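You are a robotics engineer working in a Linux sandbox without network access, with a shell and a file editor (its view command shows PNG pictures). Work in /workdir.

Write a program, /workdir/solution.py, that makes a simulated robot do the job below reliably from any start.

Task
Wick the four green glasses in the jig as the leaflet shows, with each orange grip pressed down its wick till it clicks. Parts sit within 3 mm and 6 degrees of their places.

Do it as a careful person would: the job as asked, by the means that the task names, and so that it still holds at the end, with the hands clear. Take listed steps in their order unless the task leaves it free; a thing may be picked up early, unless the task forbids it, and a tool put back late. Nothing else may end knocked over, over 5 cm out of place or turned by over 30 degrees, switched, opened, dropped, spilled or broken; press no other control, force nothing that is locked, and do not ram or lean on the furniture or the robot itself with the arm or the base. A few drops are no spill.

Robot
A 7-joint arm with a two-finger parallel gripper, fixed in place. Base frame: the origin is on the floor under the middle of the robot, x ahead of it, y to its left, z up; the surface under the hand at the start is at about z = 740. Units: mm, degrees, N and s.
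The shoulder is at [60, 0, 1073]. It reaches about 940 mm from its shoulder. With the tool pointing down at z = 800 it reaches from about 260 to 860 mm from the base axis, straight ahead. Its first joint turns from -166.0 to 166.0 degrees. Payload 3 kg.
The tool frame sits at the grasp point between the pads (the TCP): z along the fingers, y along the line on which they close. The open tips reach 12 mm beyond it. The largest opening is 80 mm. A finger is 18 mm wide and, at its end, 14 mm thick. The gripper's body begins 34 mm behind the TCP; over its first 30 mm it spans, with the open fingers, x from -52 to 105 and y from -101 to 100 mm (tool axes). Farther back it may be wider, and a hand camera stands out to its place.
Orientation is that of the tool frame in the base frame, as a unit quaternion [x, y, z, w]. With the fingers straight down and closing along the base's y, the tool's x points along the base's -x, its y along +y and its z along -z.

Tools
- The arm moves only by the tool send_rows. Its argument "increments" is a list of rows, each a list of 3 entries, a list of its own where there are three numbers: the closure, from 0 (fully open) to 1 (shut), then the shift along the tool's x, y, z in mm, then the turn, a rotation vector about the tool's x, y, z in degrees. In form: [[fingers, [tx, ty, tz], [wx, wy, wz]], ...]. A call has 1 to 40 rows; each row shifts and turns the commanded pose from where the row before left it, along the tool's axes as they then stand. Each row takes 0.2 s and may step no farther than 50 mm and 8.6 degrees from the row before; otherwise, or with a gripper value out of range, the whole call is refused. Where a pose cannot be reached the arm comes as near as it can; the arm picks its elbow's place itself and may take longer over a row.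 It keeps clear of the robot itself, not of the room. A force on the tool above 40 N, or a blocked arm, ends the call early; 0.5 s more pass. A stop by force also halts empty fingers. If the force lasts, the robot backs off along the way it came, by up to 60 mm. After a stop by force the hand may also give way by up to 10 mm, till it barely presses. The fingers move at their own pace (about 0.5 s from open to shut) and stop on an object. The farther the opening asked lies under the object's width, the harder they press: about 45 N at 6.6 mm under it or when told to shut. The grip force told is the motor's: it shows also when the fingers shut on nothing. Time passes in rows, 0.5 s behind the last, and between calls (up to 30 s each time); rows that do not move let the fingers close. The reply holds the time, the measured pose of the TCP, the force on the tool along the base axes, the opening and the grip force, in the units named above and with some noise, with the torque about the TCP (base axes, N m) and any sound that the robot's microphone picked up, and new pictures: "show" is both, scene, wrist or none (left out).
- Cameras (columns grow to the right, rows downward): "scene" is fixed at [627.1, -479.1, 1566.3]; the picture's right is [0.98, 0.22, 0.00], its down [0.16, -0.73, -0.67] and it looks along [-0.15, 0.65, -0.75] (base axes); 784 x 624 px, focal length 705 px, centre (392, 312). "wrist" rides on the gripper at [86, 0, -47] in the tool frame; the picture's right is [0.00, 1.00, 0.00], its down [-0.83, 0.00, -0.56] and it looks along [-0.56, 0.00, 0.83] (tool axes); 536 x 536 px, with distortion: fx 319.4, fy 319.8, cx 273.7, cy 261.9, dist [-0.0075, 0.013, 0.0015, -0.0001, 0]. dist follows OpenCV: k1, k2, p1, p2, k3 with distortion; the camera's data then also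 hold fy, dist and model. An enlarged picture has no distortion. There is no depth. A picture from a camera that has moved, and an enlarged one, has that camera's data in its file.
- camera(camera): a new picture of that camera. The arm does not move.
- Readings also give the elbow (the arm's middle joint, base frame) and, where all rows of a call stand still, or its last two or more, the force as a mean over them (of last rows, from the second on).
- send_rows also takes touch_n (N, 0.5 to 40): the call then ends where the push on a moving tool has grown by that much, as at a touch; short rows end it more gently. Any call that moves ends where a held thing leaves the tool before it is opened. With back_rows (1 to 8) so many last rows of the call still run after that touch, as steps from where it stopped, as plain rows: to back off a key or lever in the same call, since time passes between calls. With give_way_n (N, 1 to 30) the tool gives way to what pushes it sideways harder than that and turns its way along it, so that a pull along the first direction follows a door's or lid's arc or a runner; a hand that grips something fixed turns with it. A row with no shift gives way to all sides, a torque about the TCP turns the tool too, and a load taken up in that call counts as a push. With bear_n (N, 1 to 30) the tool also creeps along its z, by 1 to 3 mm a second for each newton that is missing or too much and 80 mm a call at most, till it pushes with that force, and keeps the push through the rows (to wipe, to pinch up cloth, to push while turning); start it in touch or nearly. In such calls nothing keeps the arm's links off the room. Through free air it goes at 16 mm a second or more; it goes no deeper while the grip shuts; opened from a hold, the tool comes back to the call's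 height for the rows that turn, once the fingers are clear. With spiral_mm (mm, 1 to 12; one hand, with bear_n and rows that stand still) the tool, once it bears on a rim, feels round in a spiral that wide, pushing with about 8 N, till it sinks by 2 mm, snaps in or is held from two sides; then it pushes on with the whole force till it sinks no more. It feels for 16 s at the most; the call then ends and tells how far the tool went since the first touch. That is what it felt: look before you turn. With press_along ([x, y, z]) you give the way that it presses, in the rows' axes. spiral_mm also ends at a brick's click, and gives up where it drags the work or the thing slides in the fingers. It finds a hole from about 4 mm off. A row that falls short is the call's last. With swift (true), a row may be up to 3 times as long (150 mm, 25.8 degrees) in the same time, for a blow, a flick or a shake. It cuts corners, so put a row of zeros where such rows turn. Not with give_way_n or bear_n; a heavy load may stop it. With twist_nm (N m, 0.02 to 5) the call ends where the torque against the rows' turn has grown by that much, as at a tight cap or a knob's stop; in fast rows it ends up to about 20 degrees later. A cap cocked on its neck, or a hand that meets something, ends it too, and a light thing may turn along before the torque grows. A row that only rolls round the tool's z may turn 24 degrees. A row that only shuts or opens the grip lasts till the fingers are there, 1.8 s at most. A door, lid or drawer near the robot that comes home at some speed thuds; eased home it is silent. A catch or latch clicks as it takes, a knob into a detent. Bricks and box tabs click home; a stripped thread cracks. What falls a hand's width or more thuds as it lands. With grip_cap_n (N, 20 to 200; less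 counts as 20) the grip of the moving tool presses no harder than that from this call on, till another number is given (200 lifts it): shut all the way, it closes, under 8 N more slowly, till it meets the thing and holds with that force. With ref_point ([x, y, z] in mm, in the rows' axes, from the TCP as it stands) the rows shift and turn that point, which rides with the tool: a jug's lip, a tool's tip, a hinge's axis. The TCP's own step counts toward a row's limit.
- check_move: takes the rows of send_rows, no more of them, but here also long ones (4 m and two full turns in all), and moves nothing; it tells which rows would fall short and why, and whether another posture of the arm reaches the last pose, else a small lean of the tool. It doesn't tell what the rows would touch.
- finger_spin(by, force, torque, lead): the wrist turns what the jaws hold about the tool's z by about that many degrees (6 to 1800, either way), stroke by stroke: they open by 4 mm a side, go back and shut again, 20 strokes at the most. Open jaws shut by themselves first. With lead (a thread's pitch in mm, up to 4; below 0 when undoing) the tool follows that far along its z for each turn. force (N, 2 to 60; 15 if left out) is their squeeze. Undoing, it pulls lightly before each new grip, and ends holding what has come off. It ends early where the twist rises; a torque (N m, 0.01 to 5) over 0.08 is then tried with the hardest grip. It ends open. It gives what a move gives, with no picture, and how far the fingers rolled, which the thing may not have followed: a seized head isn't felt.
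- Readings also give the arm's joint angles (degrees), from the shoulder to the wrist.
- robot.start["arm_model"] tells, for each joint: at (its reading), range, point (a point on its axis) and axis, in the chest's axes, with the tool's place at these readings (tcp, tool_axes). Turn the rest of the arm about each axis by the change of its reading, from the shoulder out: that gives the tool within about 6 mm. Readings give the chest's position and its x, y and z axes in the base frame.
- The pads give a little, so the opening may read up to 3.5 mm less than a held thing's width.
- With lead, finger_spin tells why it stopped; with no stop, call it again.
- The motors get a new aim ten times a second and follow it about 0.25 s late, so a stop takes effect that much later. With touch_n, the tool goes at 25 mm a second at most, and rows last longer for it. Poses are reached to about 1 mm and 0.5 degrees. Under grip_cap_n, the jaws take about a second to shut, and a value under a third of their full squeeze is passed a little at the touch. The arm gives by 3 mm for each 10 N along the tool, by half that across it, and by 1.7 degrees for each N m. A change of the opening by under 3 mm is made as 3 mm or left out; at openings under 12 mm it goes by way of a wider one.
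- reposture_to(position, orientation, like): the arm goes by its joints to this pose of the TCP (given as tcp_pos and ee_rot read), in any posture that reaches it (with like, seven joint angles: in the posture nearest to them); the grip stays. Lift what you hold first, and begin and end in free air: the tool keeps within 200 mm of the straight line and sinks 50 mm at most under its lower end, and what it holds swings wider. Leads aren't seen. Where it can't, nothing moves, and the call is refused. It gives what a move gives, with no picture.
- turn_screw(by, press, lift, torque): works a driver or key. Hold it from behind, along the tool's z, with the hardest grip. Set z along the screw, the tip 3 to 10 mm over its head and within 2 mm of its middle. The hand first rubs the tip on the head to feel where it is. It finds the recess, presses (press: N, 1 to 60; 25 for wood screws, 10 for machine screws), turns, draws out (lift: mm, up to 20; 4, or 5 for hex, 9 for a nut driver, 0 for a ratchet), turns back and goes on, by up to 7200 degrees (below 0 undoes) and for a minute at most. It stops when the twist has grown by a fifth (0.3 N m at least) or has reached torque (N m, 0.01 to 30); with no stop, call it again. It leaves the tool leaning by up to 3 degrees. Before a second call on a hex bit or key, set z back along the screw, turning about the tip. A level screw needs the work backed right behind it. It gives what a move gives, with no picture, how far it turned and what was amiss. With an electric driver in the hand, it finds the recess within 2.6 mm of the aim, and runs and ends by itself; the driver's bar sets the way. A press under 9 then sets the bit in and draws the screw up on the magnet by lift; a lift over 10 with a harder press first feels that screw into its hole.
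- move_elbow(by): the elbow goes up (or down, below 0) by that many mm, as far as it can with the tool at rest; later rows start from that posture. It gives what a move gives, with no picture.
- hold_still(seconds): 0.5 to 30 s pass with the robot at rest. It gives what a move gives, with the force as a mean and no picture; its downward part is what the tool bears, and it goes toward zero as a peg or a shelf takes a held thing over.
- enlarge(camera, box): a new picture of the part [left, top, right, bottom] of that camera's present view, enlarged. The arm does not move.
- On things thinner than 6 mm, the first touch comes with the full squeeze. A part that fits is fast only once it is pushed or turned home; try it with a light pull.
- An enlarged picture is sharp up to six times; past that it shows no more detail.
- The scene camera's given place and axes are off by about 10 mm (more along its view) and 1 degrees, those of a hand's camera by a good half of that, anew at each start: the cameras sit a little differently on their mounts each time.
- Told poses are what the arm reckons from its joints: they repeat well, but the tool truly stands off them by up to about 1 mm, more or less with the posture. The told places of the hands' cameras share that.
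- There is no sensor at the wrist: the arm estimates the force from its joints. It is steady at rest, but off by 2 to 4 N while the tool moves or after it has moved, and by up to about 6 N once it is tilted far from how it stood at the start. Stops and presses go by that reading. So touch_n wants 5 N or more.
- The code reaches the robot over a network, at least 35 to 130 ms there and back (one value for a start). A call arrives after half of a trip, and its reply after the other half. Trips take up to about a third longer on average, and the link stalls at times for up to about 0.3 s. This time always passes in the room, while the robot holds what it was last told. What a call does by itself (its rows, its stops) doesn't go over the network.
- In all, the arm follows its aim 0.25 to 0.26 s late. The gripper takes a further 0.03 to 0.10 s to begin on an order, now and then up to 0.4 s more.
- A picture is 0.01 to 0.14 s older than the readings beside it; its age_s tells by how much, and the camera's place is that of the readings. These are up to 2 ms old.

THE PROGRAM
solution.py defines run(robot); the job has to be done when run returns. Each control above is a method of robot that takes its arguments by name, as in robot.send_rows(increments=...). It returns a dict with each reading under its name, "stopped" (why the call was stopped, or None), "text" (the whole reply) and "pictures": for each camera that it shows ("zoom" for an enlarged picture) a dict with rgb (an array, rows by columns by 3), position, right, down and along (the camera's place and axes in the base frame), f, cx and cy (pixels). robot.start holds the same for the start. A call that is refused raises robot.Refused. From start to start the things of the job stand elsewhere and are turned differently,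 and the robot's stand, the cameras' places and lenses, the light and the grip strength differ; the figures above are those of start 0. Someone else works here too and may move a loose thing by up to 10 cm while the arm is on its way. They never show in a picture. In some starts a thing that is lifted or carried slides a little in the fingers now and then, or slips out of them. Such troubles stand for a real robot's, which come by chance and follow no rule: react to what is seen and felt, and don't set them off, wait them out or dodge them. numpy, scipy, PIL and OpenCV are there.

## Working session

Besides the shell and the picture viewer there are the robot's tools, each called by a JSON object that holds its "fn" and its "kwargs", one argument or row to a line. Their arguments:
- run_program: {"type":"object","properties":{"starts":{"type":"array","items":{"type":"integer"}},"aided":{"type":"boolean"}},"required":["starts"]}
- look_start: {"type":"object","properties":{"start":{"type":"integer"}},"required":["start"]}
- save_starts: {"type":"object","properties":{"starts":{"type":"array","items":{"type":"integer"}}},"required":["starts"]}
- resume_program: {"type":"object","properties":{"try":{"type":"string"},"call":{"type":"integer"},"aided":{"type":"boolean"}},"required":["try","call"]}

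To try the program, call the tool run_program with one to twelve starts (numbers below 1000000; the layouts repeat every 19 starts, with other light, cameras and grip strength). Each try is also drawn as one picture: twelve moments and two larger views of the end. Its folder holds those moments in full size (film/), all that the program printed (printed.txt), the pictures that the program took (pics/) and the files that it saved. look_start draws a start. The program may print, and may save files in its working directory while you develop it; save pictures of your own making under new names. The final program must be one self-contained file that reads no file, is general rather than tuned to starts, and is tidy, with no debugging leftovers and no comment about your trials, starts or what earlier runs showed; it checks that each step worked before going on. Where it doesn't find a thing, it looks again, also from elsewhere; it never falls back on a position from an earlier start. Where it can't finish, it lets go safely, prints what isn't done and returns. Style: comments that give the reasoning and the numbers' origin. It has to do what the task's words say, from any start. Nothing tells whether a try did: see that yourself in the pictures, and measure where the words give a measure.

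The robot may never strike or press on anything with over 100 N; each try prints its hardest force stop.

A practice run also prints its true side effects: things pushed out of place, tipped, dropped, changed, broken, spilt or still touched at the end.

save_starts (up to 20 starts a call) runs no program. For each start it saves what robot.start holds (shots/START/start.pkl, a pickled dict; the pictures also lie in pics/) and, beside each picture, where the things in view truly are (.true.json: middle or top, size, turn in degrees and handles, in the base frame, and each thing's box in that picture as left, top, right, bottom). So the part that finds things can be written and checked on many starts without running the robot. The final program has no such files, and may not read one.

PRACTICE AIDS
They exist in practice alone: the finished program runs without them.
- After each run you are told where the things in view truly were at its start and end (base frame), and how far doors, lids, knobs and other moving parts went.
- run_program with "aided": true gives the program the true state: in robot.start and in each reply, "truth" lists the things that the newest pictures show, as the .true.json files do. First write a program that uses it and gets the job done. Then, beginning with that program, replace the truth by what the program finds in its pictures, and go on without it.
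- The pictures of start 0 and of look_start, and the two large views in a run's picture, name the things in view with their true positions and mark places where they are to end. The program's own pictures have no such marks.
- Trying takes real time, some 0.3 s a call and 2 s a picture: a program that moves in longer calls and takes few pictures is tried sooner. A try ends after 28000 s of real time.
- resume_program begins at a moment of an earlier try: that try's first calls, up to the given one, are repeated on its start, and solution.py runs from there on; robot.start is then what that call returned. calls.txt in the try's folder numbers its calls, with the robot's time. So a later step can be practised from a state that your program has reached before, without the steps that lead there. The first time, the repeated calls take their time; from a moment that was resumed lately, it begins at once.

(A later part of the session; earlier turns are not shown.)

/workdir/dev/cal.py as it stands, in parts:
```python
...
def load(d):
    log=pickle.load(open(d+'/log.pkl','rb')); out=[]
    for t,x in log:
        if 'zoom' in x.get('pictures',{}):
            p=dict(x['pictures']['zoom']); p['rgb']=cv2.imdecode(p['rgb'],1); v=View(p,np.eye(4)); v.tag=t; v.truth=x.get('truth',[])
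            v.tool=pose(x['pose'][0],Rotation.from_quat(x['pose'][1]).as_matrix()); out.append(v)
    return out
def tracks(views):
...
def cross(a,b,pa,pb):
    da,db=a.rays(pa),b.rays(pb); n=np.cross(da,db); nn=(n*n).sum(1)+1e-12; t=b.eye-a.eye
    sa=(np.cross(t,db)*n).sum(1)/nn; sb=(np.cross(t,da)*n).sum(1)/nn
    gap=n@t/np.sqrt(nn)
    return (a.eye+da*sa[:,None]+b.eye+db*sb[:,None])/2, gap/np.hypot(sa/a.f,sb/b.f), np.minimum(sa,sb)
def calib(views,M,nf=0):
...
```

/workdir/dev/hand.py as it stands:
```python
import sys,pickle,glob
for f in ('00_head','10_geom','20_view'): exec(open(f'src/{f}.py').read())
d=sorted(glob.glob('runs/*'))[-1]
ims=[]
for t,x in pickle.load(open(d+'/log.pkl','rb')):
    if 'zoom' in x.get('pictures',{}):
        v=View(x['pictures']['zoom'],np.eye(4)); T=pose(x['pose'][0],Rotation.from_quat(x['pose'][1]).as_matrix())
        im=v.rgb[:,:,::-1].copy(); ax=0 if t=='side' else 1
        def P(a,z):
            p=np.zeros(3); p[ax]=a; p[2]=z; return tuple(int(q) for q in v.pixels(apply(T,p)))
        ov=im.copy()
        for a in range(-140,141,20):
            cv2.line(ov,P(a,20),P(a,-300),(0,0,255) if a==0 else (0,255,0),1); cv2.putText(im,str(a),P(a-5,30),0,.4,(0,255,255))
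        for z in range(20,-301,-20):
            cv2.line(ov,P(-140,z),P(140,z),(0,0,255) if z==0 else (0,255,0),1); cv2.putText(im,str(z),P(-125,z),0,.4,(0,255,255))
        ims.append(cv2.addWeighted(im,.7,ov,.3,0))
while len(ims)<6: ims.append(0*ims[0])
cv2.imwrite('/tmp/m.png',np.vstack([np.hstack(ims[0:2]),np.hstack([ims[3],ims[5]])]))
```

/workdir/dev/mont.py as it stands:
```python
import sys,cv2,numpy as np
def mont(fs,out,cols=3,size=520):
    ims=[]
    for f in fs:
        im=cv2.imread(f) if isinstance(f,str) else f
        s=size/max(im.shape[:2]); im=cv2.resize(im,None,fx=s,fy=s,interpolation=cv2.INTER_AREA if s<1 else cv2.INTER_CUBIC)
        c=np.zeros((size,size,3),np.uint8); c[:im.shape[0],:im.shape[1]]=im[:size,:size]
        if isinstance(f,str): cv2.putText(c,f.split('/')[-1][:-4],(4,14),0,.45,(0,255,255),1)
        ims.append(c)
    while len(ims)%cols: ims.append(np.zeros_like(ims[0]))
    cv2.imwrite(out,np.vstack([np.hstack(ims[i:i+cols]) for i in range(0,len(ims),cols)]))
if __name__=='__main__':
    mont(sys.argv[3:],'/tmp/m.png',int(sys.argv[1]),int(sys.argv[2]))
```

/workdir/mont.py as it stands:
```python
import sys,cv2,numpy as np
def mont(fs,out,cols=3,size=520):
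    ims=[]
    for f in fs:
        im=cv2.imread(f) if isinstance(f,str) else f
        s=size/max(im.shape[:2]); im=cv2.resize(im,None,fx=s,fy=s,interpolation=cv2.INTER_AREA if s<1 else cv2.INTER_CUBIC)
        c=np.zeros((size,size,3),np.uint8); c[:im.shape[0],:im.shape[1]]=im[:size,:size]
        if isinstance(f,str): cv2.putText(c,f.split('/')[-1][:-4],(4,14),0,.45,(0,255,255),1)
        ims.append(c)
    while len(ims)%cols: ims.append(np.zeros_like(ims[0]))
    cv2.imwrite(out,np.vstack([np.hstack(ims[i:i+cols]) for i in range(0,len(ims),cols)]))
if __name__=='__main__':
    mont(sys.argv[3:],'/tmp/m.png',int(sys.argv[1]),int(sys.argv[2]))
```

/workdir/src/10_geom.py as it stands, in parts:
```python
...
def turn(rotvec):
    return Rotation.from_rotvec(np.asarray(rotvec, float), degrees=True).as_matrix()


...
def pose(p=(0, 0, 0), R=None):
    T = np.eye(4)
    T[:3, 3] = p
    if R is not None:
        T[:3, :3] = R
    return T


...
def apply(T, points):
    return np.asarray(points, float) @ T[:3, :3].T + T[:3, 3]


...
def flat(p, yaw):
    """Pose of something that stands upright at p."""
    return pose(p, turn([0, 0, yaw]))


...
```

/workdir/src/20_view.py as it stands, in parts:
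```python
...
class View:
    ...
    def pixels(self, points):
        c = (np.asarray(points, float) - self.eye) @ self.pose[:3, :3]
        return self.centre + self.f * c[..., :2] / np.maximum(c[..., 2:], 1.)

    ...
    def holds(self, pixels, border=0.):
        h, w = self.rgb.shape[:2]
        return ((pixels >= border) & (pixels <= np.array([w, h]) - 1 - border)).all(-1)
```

{"fn": "run_program", "kwargs": {
  "starts": [0],
  "aided": true
}}

```text
start 0: the program ran to its end; ended at 17 s after 15 calls; force stops 0; side effects: none; picture: runs/007_start0/film.png
truly, at the start (base frame, mm): wicking jig middle [537.0, 195.0, 766.0], turned -45.0 degrees; candle glass middle [505.0, 349.0, 783.0], turned -133.0 degrees; candle glass middle [310.0, 456.0, 783.0], turned 20.0 degrees; candle glass middle [281.0, 248.0, 783.0], turned 116.0 degrees; candle glass middle [416.0, 529.0, 777.0], turned 14.0 degrees; waxed wick middle [657.0, -9.0, 805.0], turned -45.0 degrees; waxed wick middle [688.0, -40.0, 805.0], turned -45.0 degrees; waxed wick middle [719.0, -71.0, 805.0], turned -45.0 degrees; waxed wick middle [750.0, -103.0, 805.0], turned -45.0 degrees; centring bar middle [740.0, 37.0, 759.0], turned 167.0 degrees; centring bar middle [670.0, 215.0, 759.0], turned 93.0 degrees; centring bar middle [577.0, -14.0, 759.0], turned -140.0 degrees; centring bar middle [830.0, -34.0, 759.0], turned 45.0 degrees; wick grip middle [559.0, 322.0, 760.0], turned 178.0 degrees; wick grip middle [457.0, 49.0, 760.0], turned 111.0 degrees; wick grip middle [418.0, 153.0, 760.0], turned 14.0 degrees
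truly, at the end (base frame, mm): wicking jig middle [537.0, 195.0, 766.0], turned -45.0 degrees; candle glass middle [505.0, 349.0, 783.0], turned -133.0 degrees; candle glass middle [281.0, 248.0, 783.0], turned 116.0 degrees; waxed wick middle [657.0, -9.0, 805.0], turned -45.0 degrees; waxed wick middle [688.0, -40.0, 805.0], turned -45.0 degrees; waxed wick middle [719.0, -71.0, 805.0], turned -45.0 degrees; waxed wick middle [750.0, -103.0, 805.0], turned -45.0 degrees; centring bar middle [740.0, 37.0, 759.0], turned 167.0 degrees; centring bar middle [670.0, 215.0, 759.0], turned 93.0 degrees; centring bar middle [577.0, -14.0, 759.0], turned -140.0 degrees; centring bar middle [830.0, -34.0, 759.0], turned 45.0 degrees; wick grip middle [457.0, 49.0, 760.0], turned 111.0 degrees; wick grip middle [797.0, 11.0, 760.0], turned -63.0 degrees; wick stand middle [704.0, -56.0, 768.0], turned -45.0 degrees; wicking board middle [513.0, 170.0, 746.0], turned -45.0 degrees
grip 0 80.0 0.0 [-0.1, -0.1, 0.3] None
grip 0 80.0 0.1 [-0.5, -0.2, -0.2] None
grip 0.75 19.9 0.1 [-0.8, 0.8, 0.6] None
```

```bash
cd /workdir; python3 dev/hand.py
```

```text
(no output)
```

View /tmp/m.png

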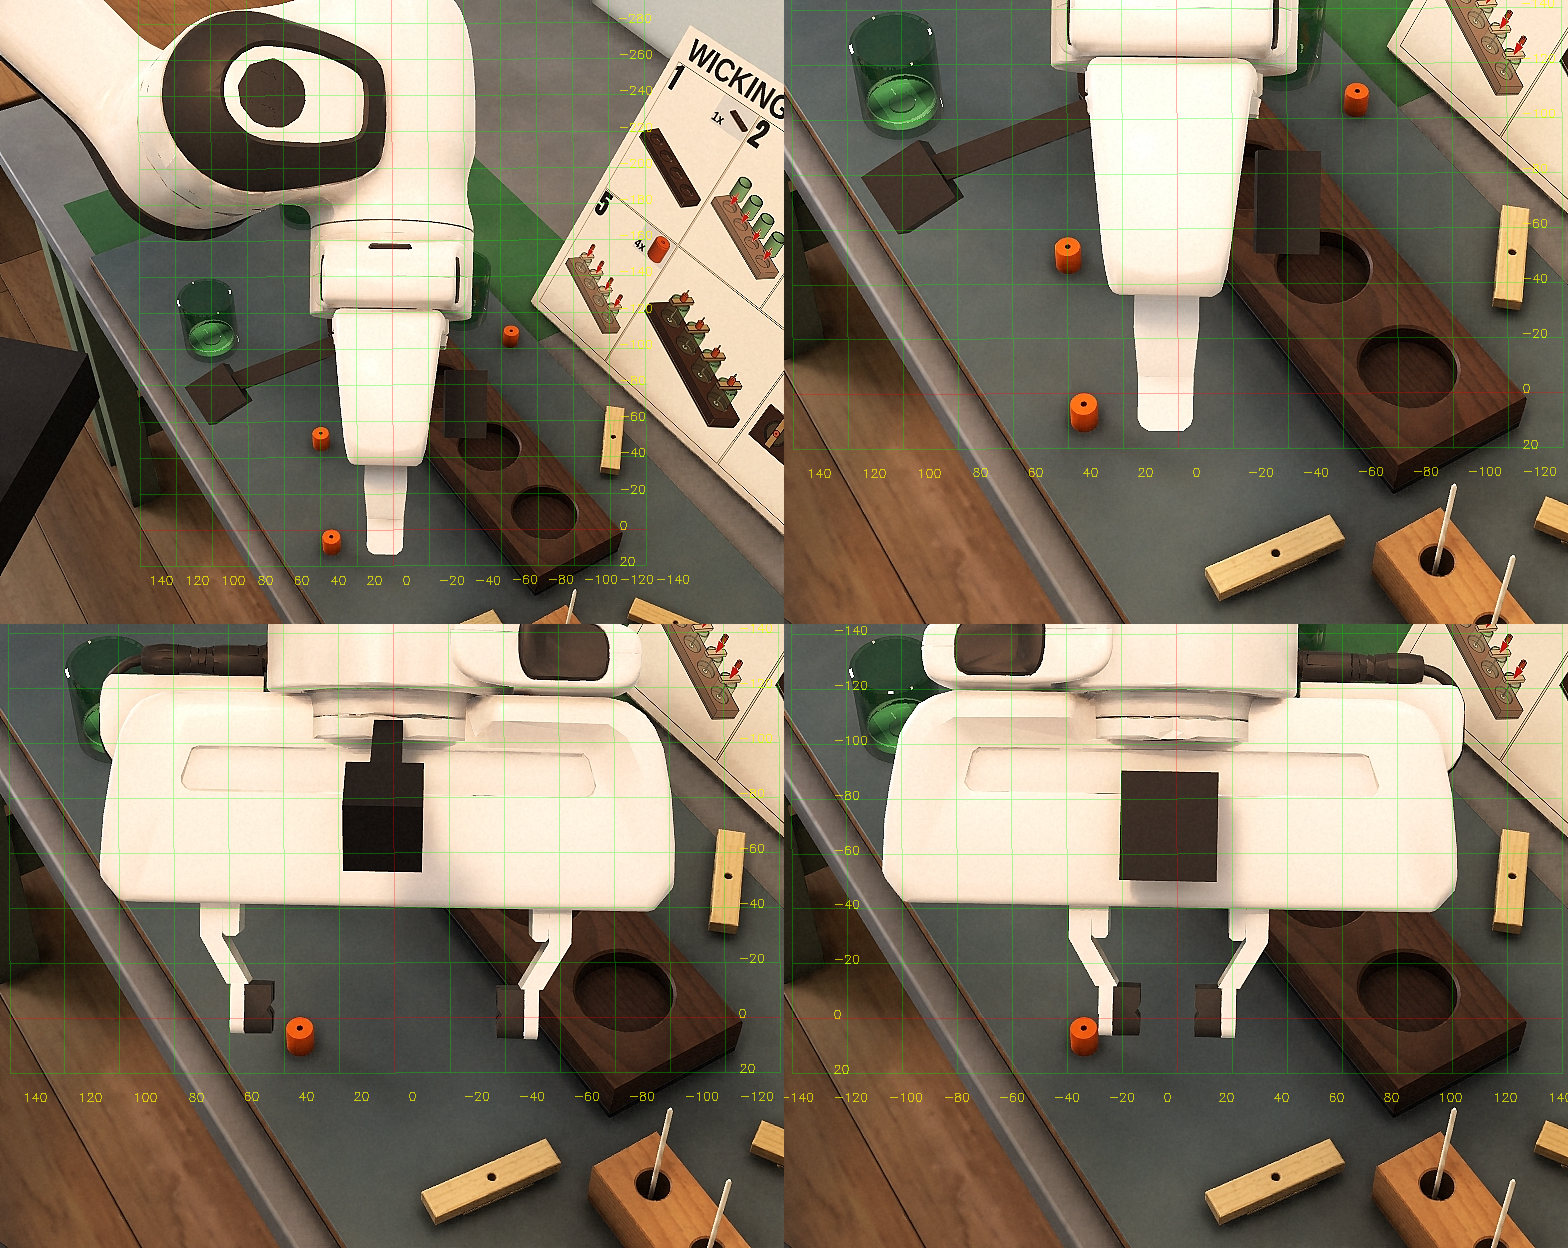

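```bash
cd /workdir; cat > dev/data.py <<'EOF'
import sys,pickle,time,glob,os
exec(open('dev/cal.py').read().split("if __name__")[0])
np.set_printoptions(precision=2,suppress=True,linewidth=170)
def survey_sets():
    for d in sorted(glob.glob('runs/006_*')):
        f=d+'/views.pkl'
        V=load(d)
        if not os.path.exists(f):
            x,e,K,sd=calib(V,tracks(V)); pickle.dump((x,K),open(f,'wb'))
        x,K=pickle.load(open(f,'rb'))
        fix=pose(x[:3],turn(x[3:6]))
        for v in V: v.pose=v.told@fix
        T={}
        for v in V:
            for t in v.truth: T[(t['name'],tuple(t['centre']))]=t
        yield d,V,list(T.values()),K,fix
EOF
cat > dev/col.py <<'EOF'
exec(open('dev/data.py').read())
first=True
for d,V,T,K,fix in survey_sets():
    if first:
        print({t['name']:t['size'] for t in T}); first=False
    j=[t for t in T if 'jig' in t['name']][0]; J=flat(j['centre'],j['yaw'])
    S={'grip':[np.array(t['centre'])+[0,0,0] for t in T if t['name']=='wick grip'],
       'bar':[apply(flat(t['centre'],t['yaw']),[20,0,7]) for t in T if t['name']=='centring bar'],
       'glass':[np.array(t['centre']) for t in T if t['name']=='candle glass'],
       'jig':[apply(J,[u,34,14]) for u in (-80,0,80)],'pock':[apply(J,[u,0,0]) for u in (-120,-40,40,120)],
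       'stand':[apply(J,[u,-60,18]) for u in (251,295,339)],
       'board':[apply(J,[u,-60,-14]) for u in (-30,30,-100,100)],
       'mat':[apply(J,[-430,v,-26]) for v in (-100,0,100)],'table':[apply(J,[430,v,-26]) for v in (-150,-100,-50)]}
    out=d[-2:]
    for k,P in S.items():
        c=[]
        for v in V[1:5]:
            px=v.pixels(np.array(P)); px=px[v.holds(px,3)&(px[:,1]<350)].astype(int)
            c+=[v.rgb[y-1:y+2,x-1:x+2].reshape(-1,3).mean(0) for x,y in px]
        out+=' %s %3d,%3d,%3d'%(k[:3],*np.median(c,0))
    print(out)
EOF
python3 dev/col.py; python3 - <<'EOF'
exec(open('/workdir/dev/data.py').read())
from mont import mont
ims=[]
for d,V,T,K,fix in survey_sets():
    ims.append(V[0].rgb[:,:,::-1].copy())
mont(ims,'/tmp/m.png',4,380)
EOF
```

```text
{'wicking jig': [345.0, 85.0, 28.0], 'candle glass': [52.0, 52.0, 62.0], 'waxed wick': [15.0, 15.0, 95.0], 'centring bar': [72.0, 16.0, 14.0], 'wick grip': [15.0, 15.0, 16.0]}
20 gri 243,133, 33 bar 249,221,144 gla  68, 87, 67 jig 105, 65, 45 poc  81, 51, 35 sta 227,160, 80 boa  94, 95, 85 mat  72,112, 67 tab 151,137,114
21 gri 216,100, 21 bar 210,177,112 gla  45, 70, 48 jig  77, 46, 30 poc  42, 25, 16 sta 178,119, 61 boa  66, 67, 62 mat  60, 95, 56 tab  88, 81, 69
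22 gri 210,113, 34 bar 203,181,121 gla  57, 78, 66 jig  96, 57, 36 poc  72, 43, 26 sta 178,127, 63 boa  80, 79, 69 mat  68,108, 64 tab 122,110, 91
23 gri 216,112, 30 bar 223,185,125 gla  51, 68, 52 jig 101, 58, 40 poc  70, 39, 26 sta 206,144, 79 boa  85, 81, 78 mat  67,103, 64 tab 129,113,101
24 gri 213,103, 28 bar 223,198,140 gla  59, 76, 62 jig  98, 59, 40 poc  79, 49, 32 sta 202,147, 80 boa  83, 83, 75 mat  68,103, 60 tab 151,142,129
25 gri 240,142, 44 bar 234,212,150 gla  80, 99, 80 jig 112, 69, 46 poc  84, 52, 35 sta 210,158, 86 boa  91, 92, 83 mat  80,125, 75 tab 154,140,121
26 gri 219,131, 43 bar 220,199,161 gla  65, 83, 72 jig 116, 71, 53 poc  87, 54, 41 sta 210,160,100 boa  97, 97, 97 mat  71,114, 76 tab 162,149,144
27 gri 245,112, 28 bar 253,209,127 gla  54, 72, 50 jig 102, 61, 38 poc  66, 40, 25 sta 220,145, 71 boa  87, 86, 74 mat  75,108, 61 tab 128,114, 95
28 gri 232,104, 26 bar 238,192,118 gla  47, 71, 46 jig  98, 56, 37 poc  57, 36, 25 sta 196,131, 69 boa  69, 68, 62 mat  96,139, 77 tab 138,126,111
29 gri 236,153, 49 bar 252,232,174 gla  65, 90, 68 jig 133, 81, 55 poc  96, 59, 41 sta 234,176, 98 boa 104,104, 95 mat  97,149, 92 tab 180,167,150
30 gri 243,144, 47 bar 237,202,140 gla  81, 99, 72 jig 126, 71, 47 poc  94, 53, 35 sta 227,161, 88 boa 103, 96, 85 mat  98,140, 82 tab 182,157,135
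32 gri 242,134, 36 bar 254,220,137 gla  68, 89, 65 jig 120, 70, 46 poc  88, 51, 34 sta 236,161, 81 boa 104, 99, 89 mat  84,121, 70 tab 170,144,122
```

View /tmp/m.png

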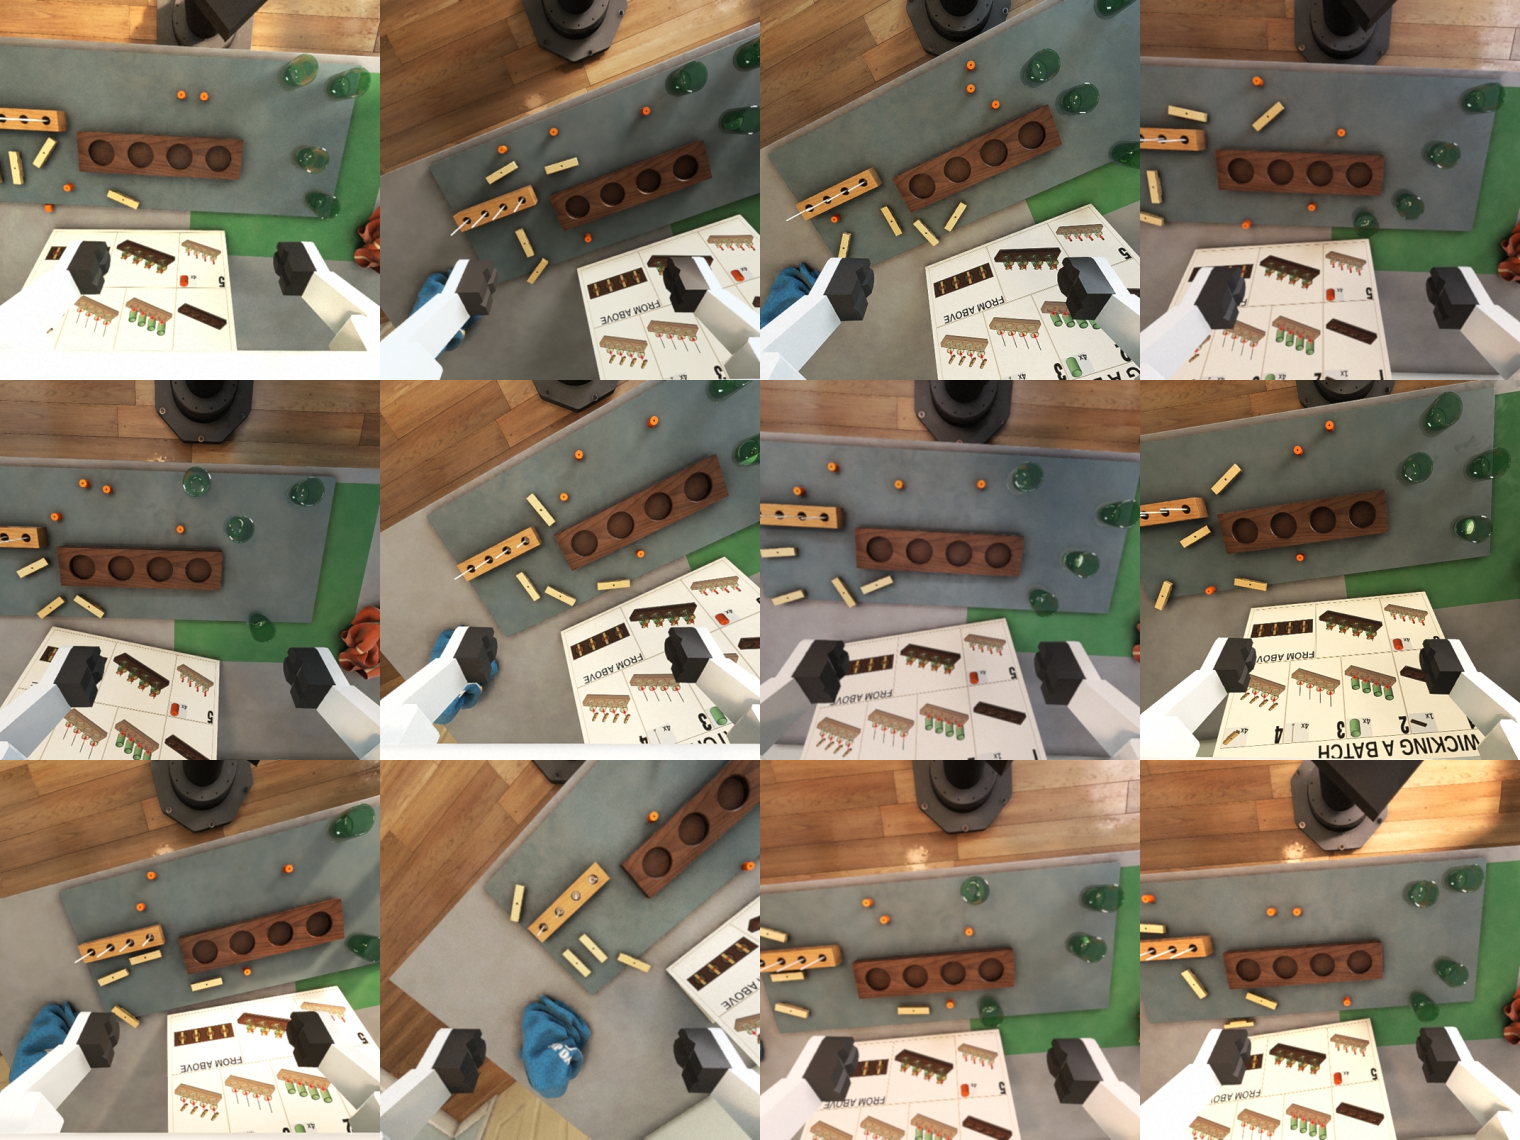

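```bash
cd /workdir; cat > dev/ortho.py <<'EOF'
exec(open('dev/data.py').read())
d,V,T,K,fix=next(survey_sets())
j=[t for t in T if 'jig' in t['name']][0]; J=flat(j['centre'][:2]+[0],j['yaw'])
def ortho(v,z,u0,u1,v0,v1,s,g):
    uu,vv=np.meshgrid(np.arange(u0,u1,1/s),np.arange(v1,v0,-1/s))
    px=v.pixels(apply(J,np.stack([uu,vv,np.full_like(uu,z)],-1))).astype(np.float32)
    im=cv2.remap(v.rgb[:,:,::-1].copy(),px[...,0],px[...,1],cv2.INTER_CUBIC)
    for u in range(-600,601,g):
        x=int((u-u0)*s); cv2.line(im,(x,0),(x,8),(0,255,255)); cv2.putText(im,str(u),(x+2,18),0,.35,(0,255,255))
    for u in range(-600,601,g):
        y=int((v1-u)*s); cv2.line(im,(0,y),(8,y),(0,255,255)); cv2.putText(im,str(u),(10,y+4),0,.35,(0,255,255))
    return im
a=np.hstack([ortho(V[1],752,-550,0,-260,300,1.3,50)[:728,:715],ortho(V[4],752,0,600,-260,300,1.3,50)[:728,:780]])
b=np.hstack([ortho(V[3],780,0,190,-50,50,4,20),ortho(V[4],784,195,395,-110,-10,4,20)])[:,:a.shape[1]]
cv2.imwrite('/tmp/m.png',np.vstack([a,b]))
P=np.concatenate([cross(V[i],V[j],a,b)[0] for i,j,a,b in K]); P=apply(inv(J),P)
for n,m in (('blue',(P[:,0]>420)&(P[:,2]>745)),('red',(P[:,0]<-420)&(P[:,2]>745))): print(n,P[m].round(0)[:12])
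m=(P[:,1]>150)&(P[:,2]>790)&(abs(P[:,0])<300); c=P[m].mean(0); n=np.linalg.svd(P[m]-c)[2][2]; print(m.sum(),c,n,P[m].min(0),P[m].max(0))
EOF
python3 dev/ortho.py
```

```text
blue [[474. 169. 752.]]
red [[-490.  214.  750.]]
631 [ -7.25 235.18 832.68] [ 0.04 -0.88  0.48] [-147.59  152.39  790.58] [240.23 292.44 964.2 ]
```

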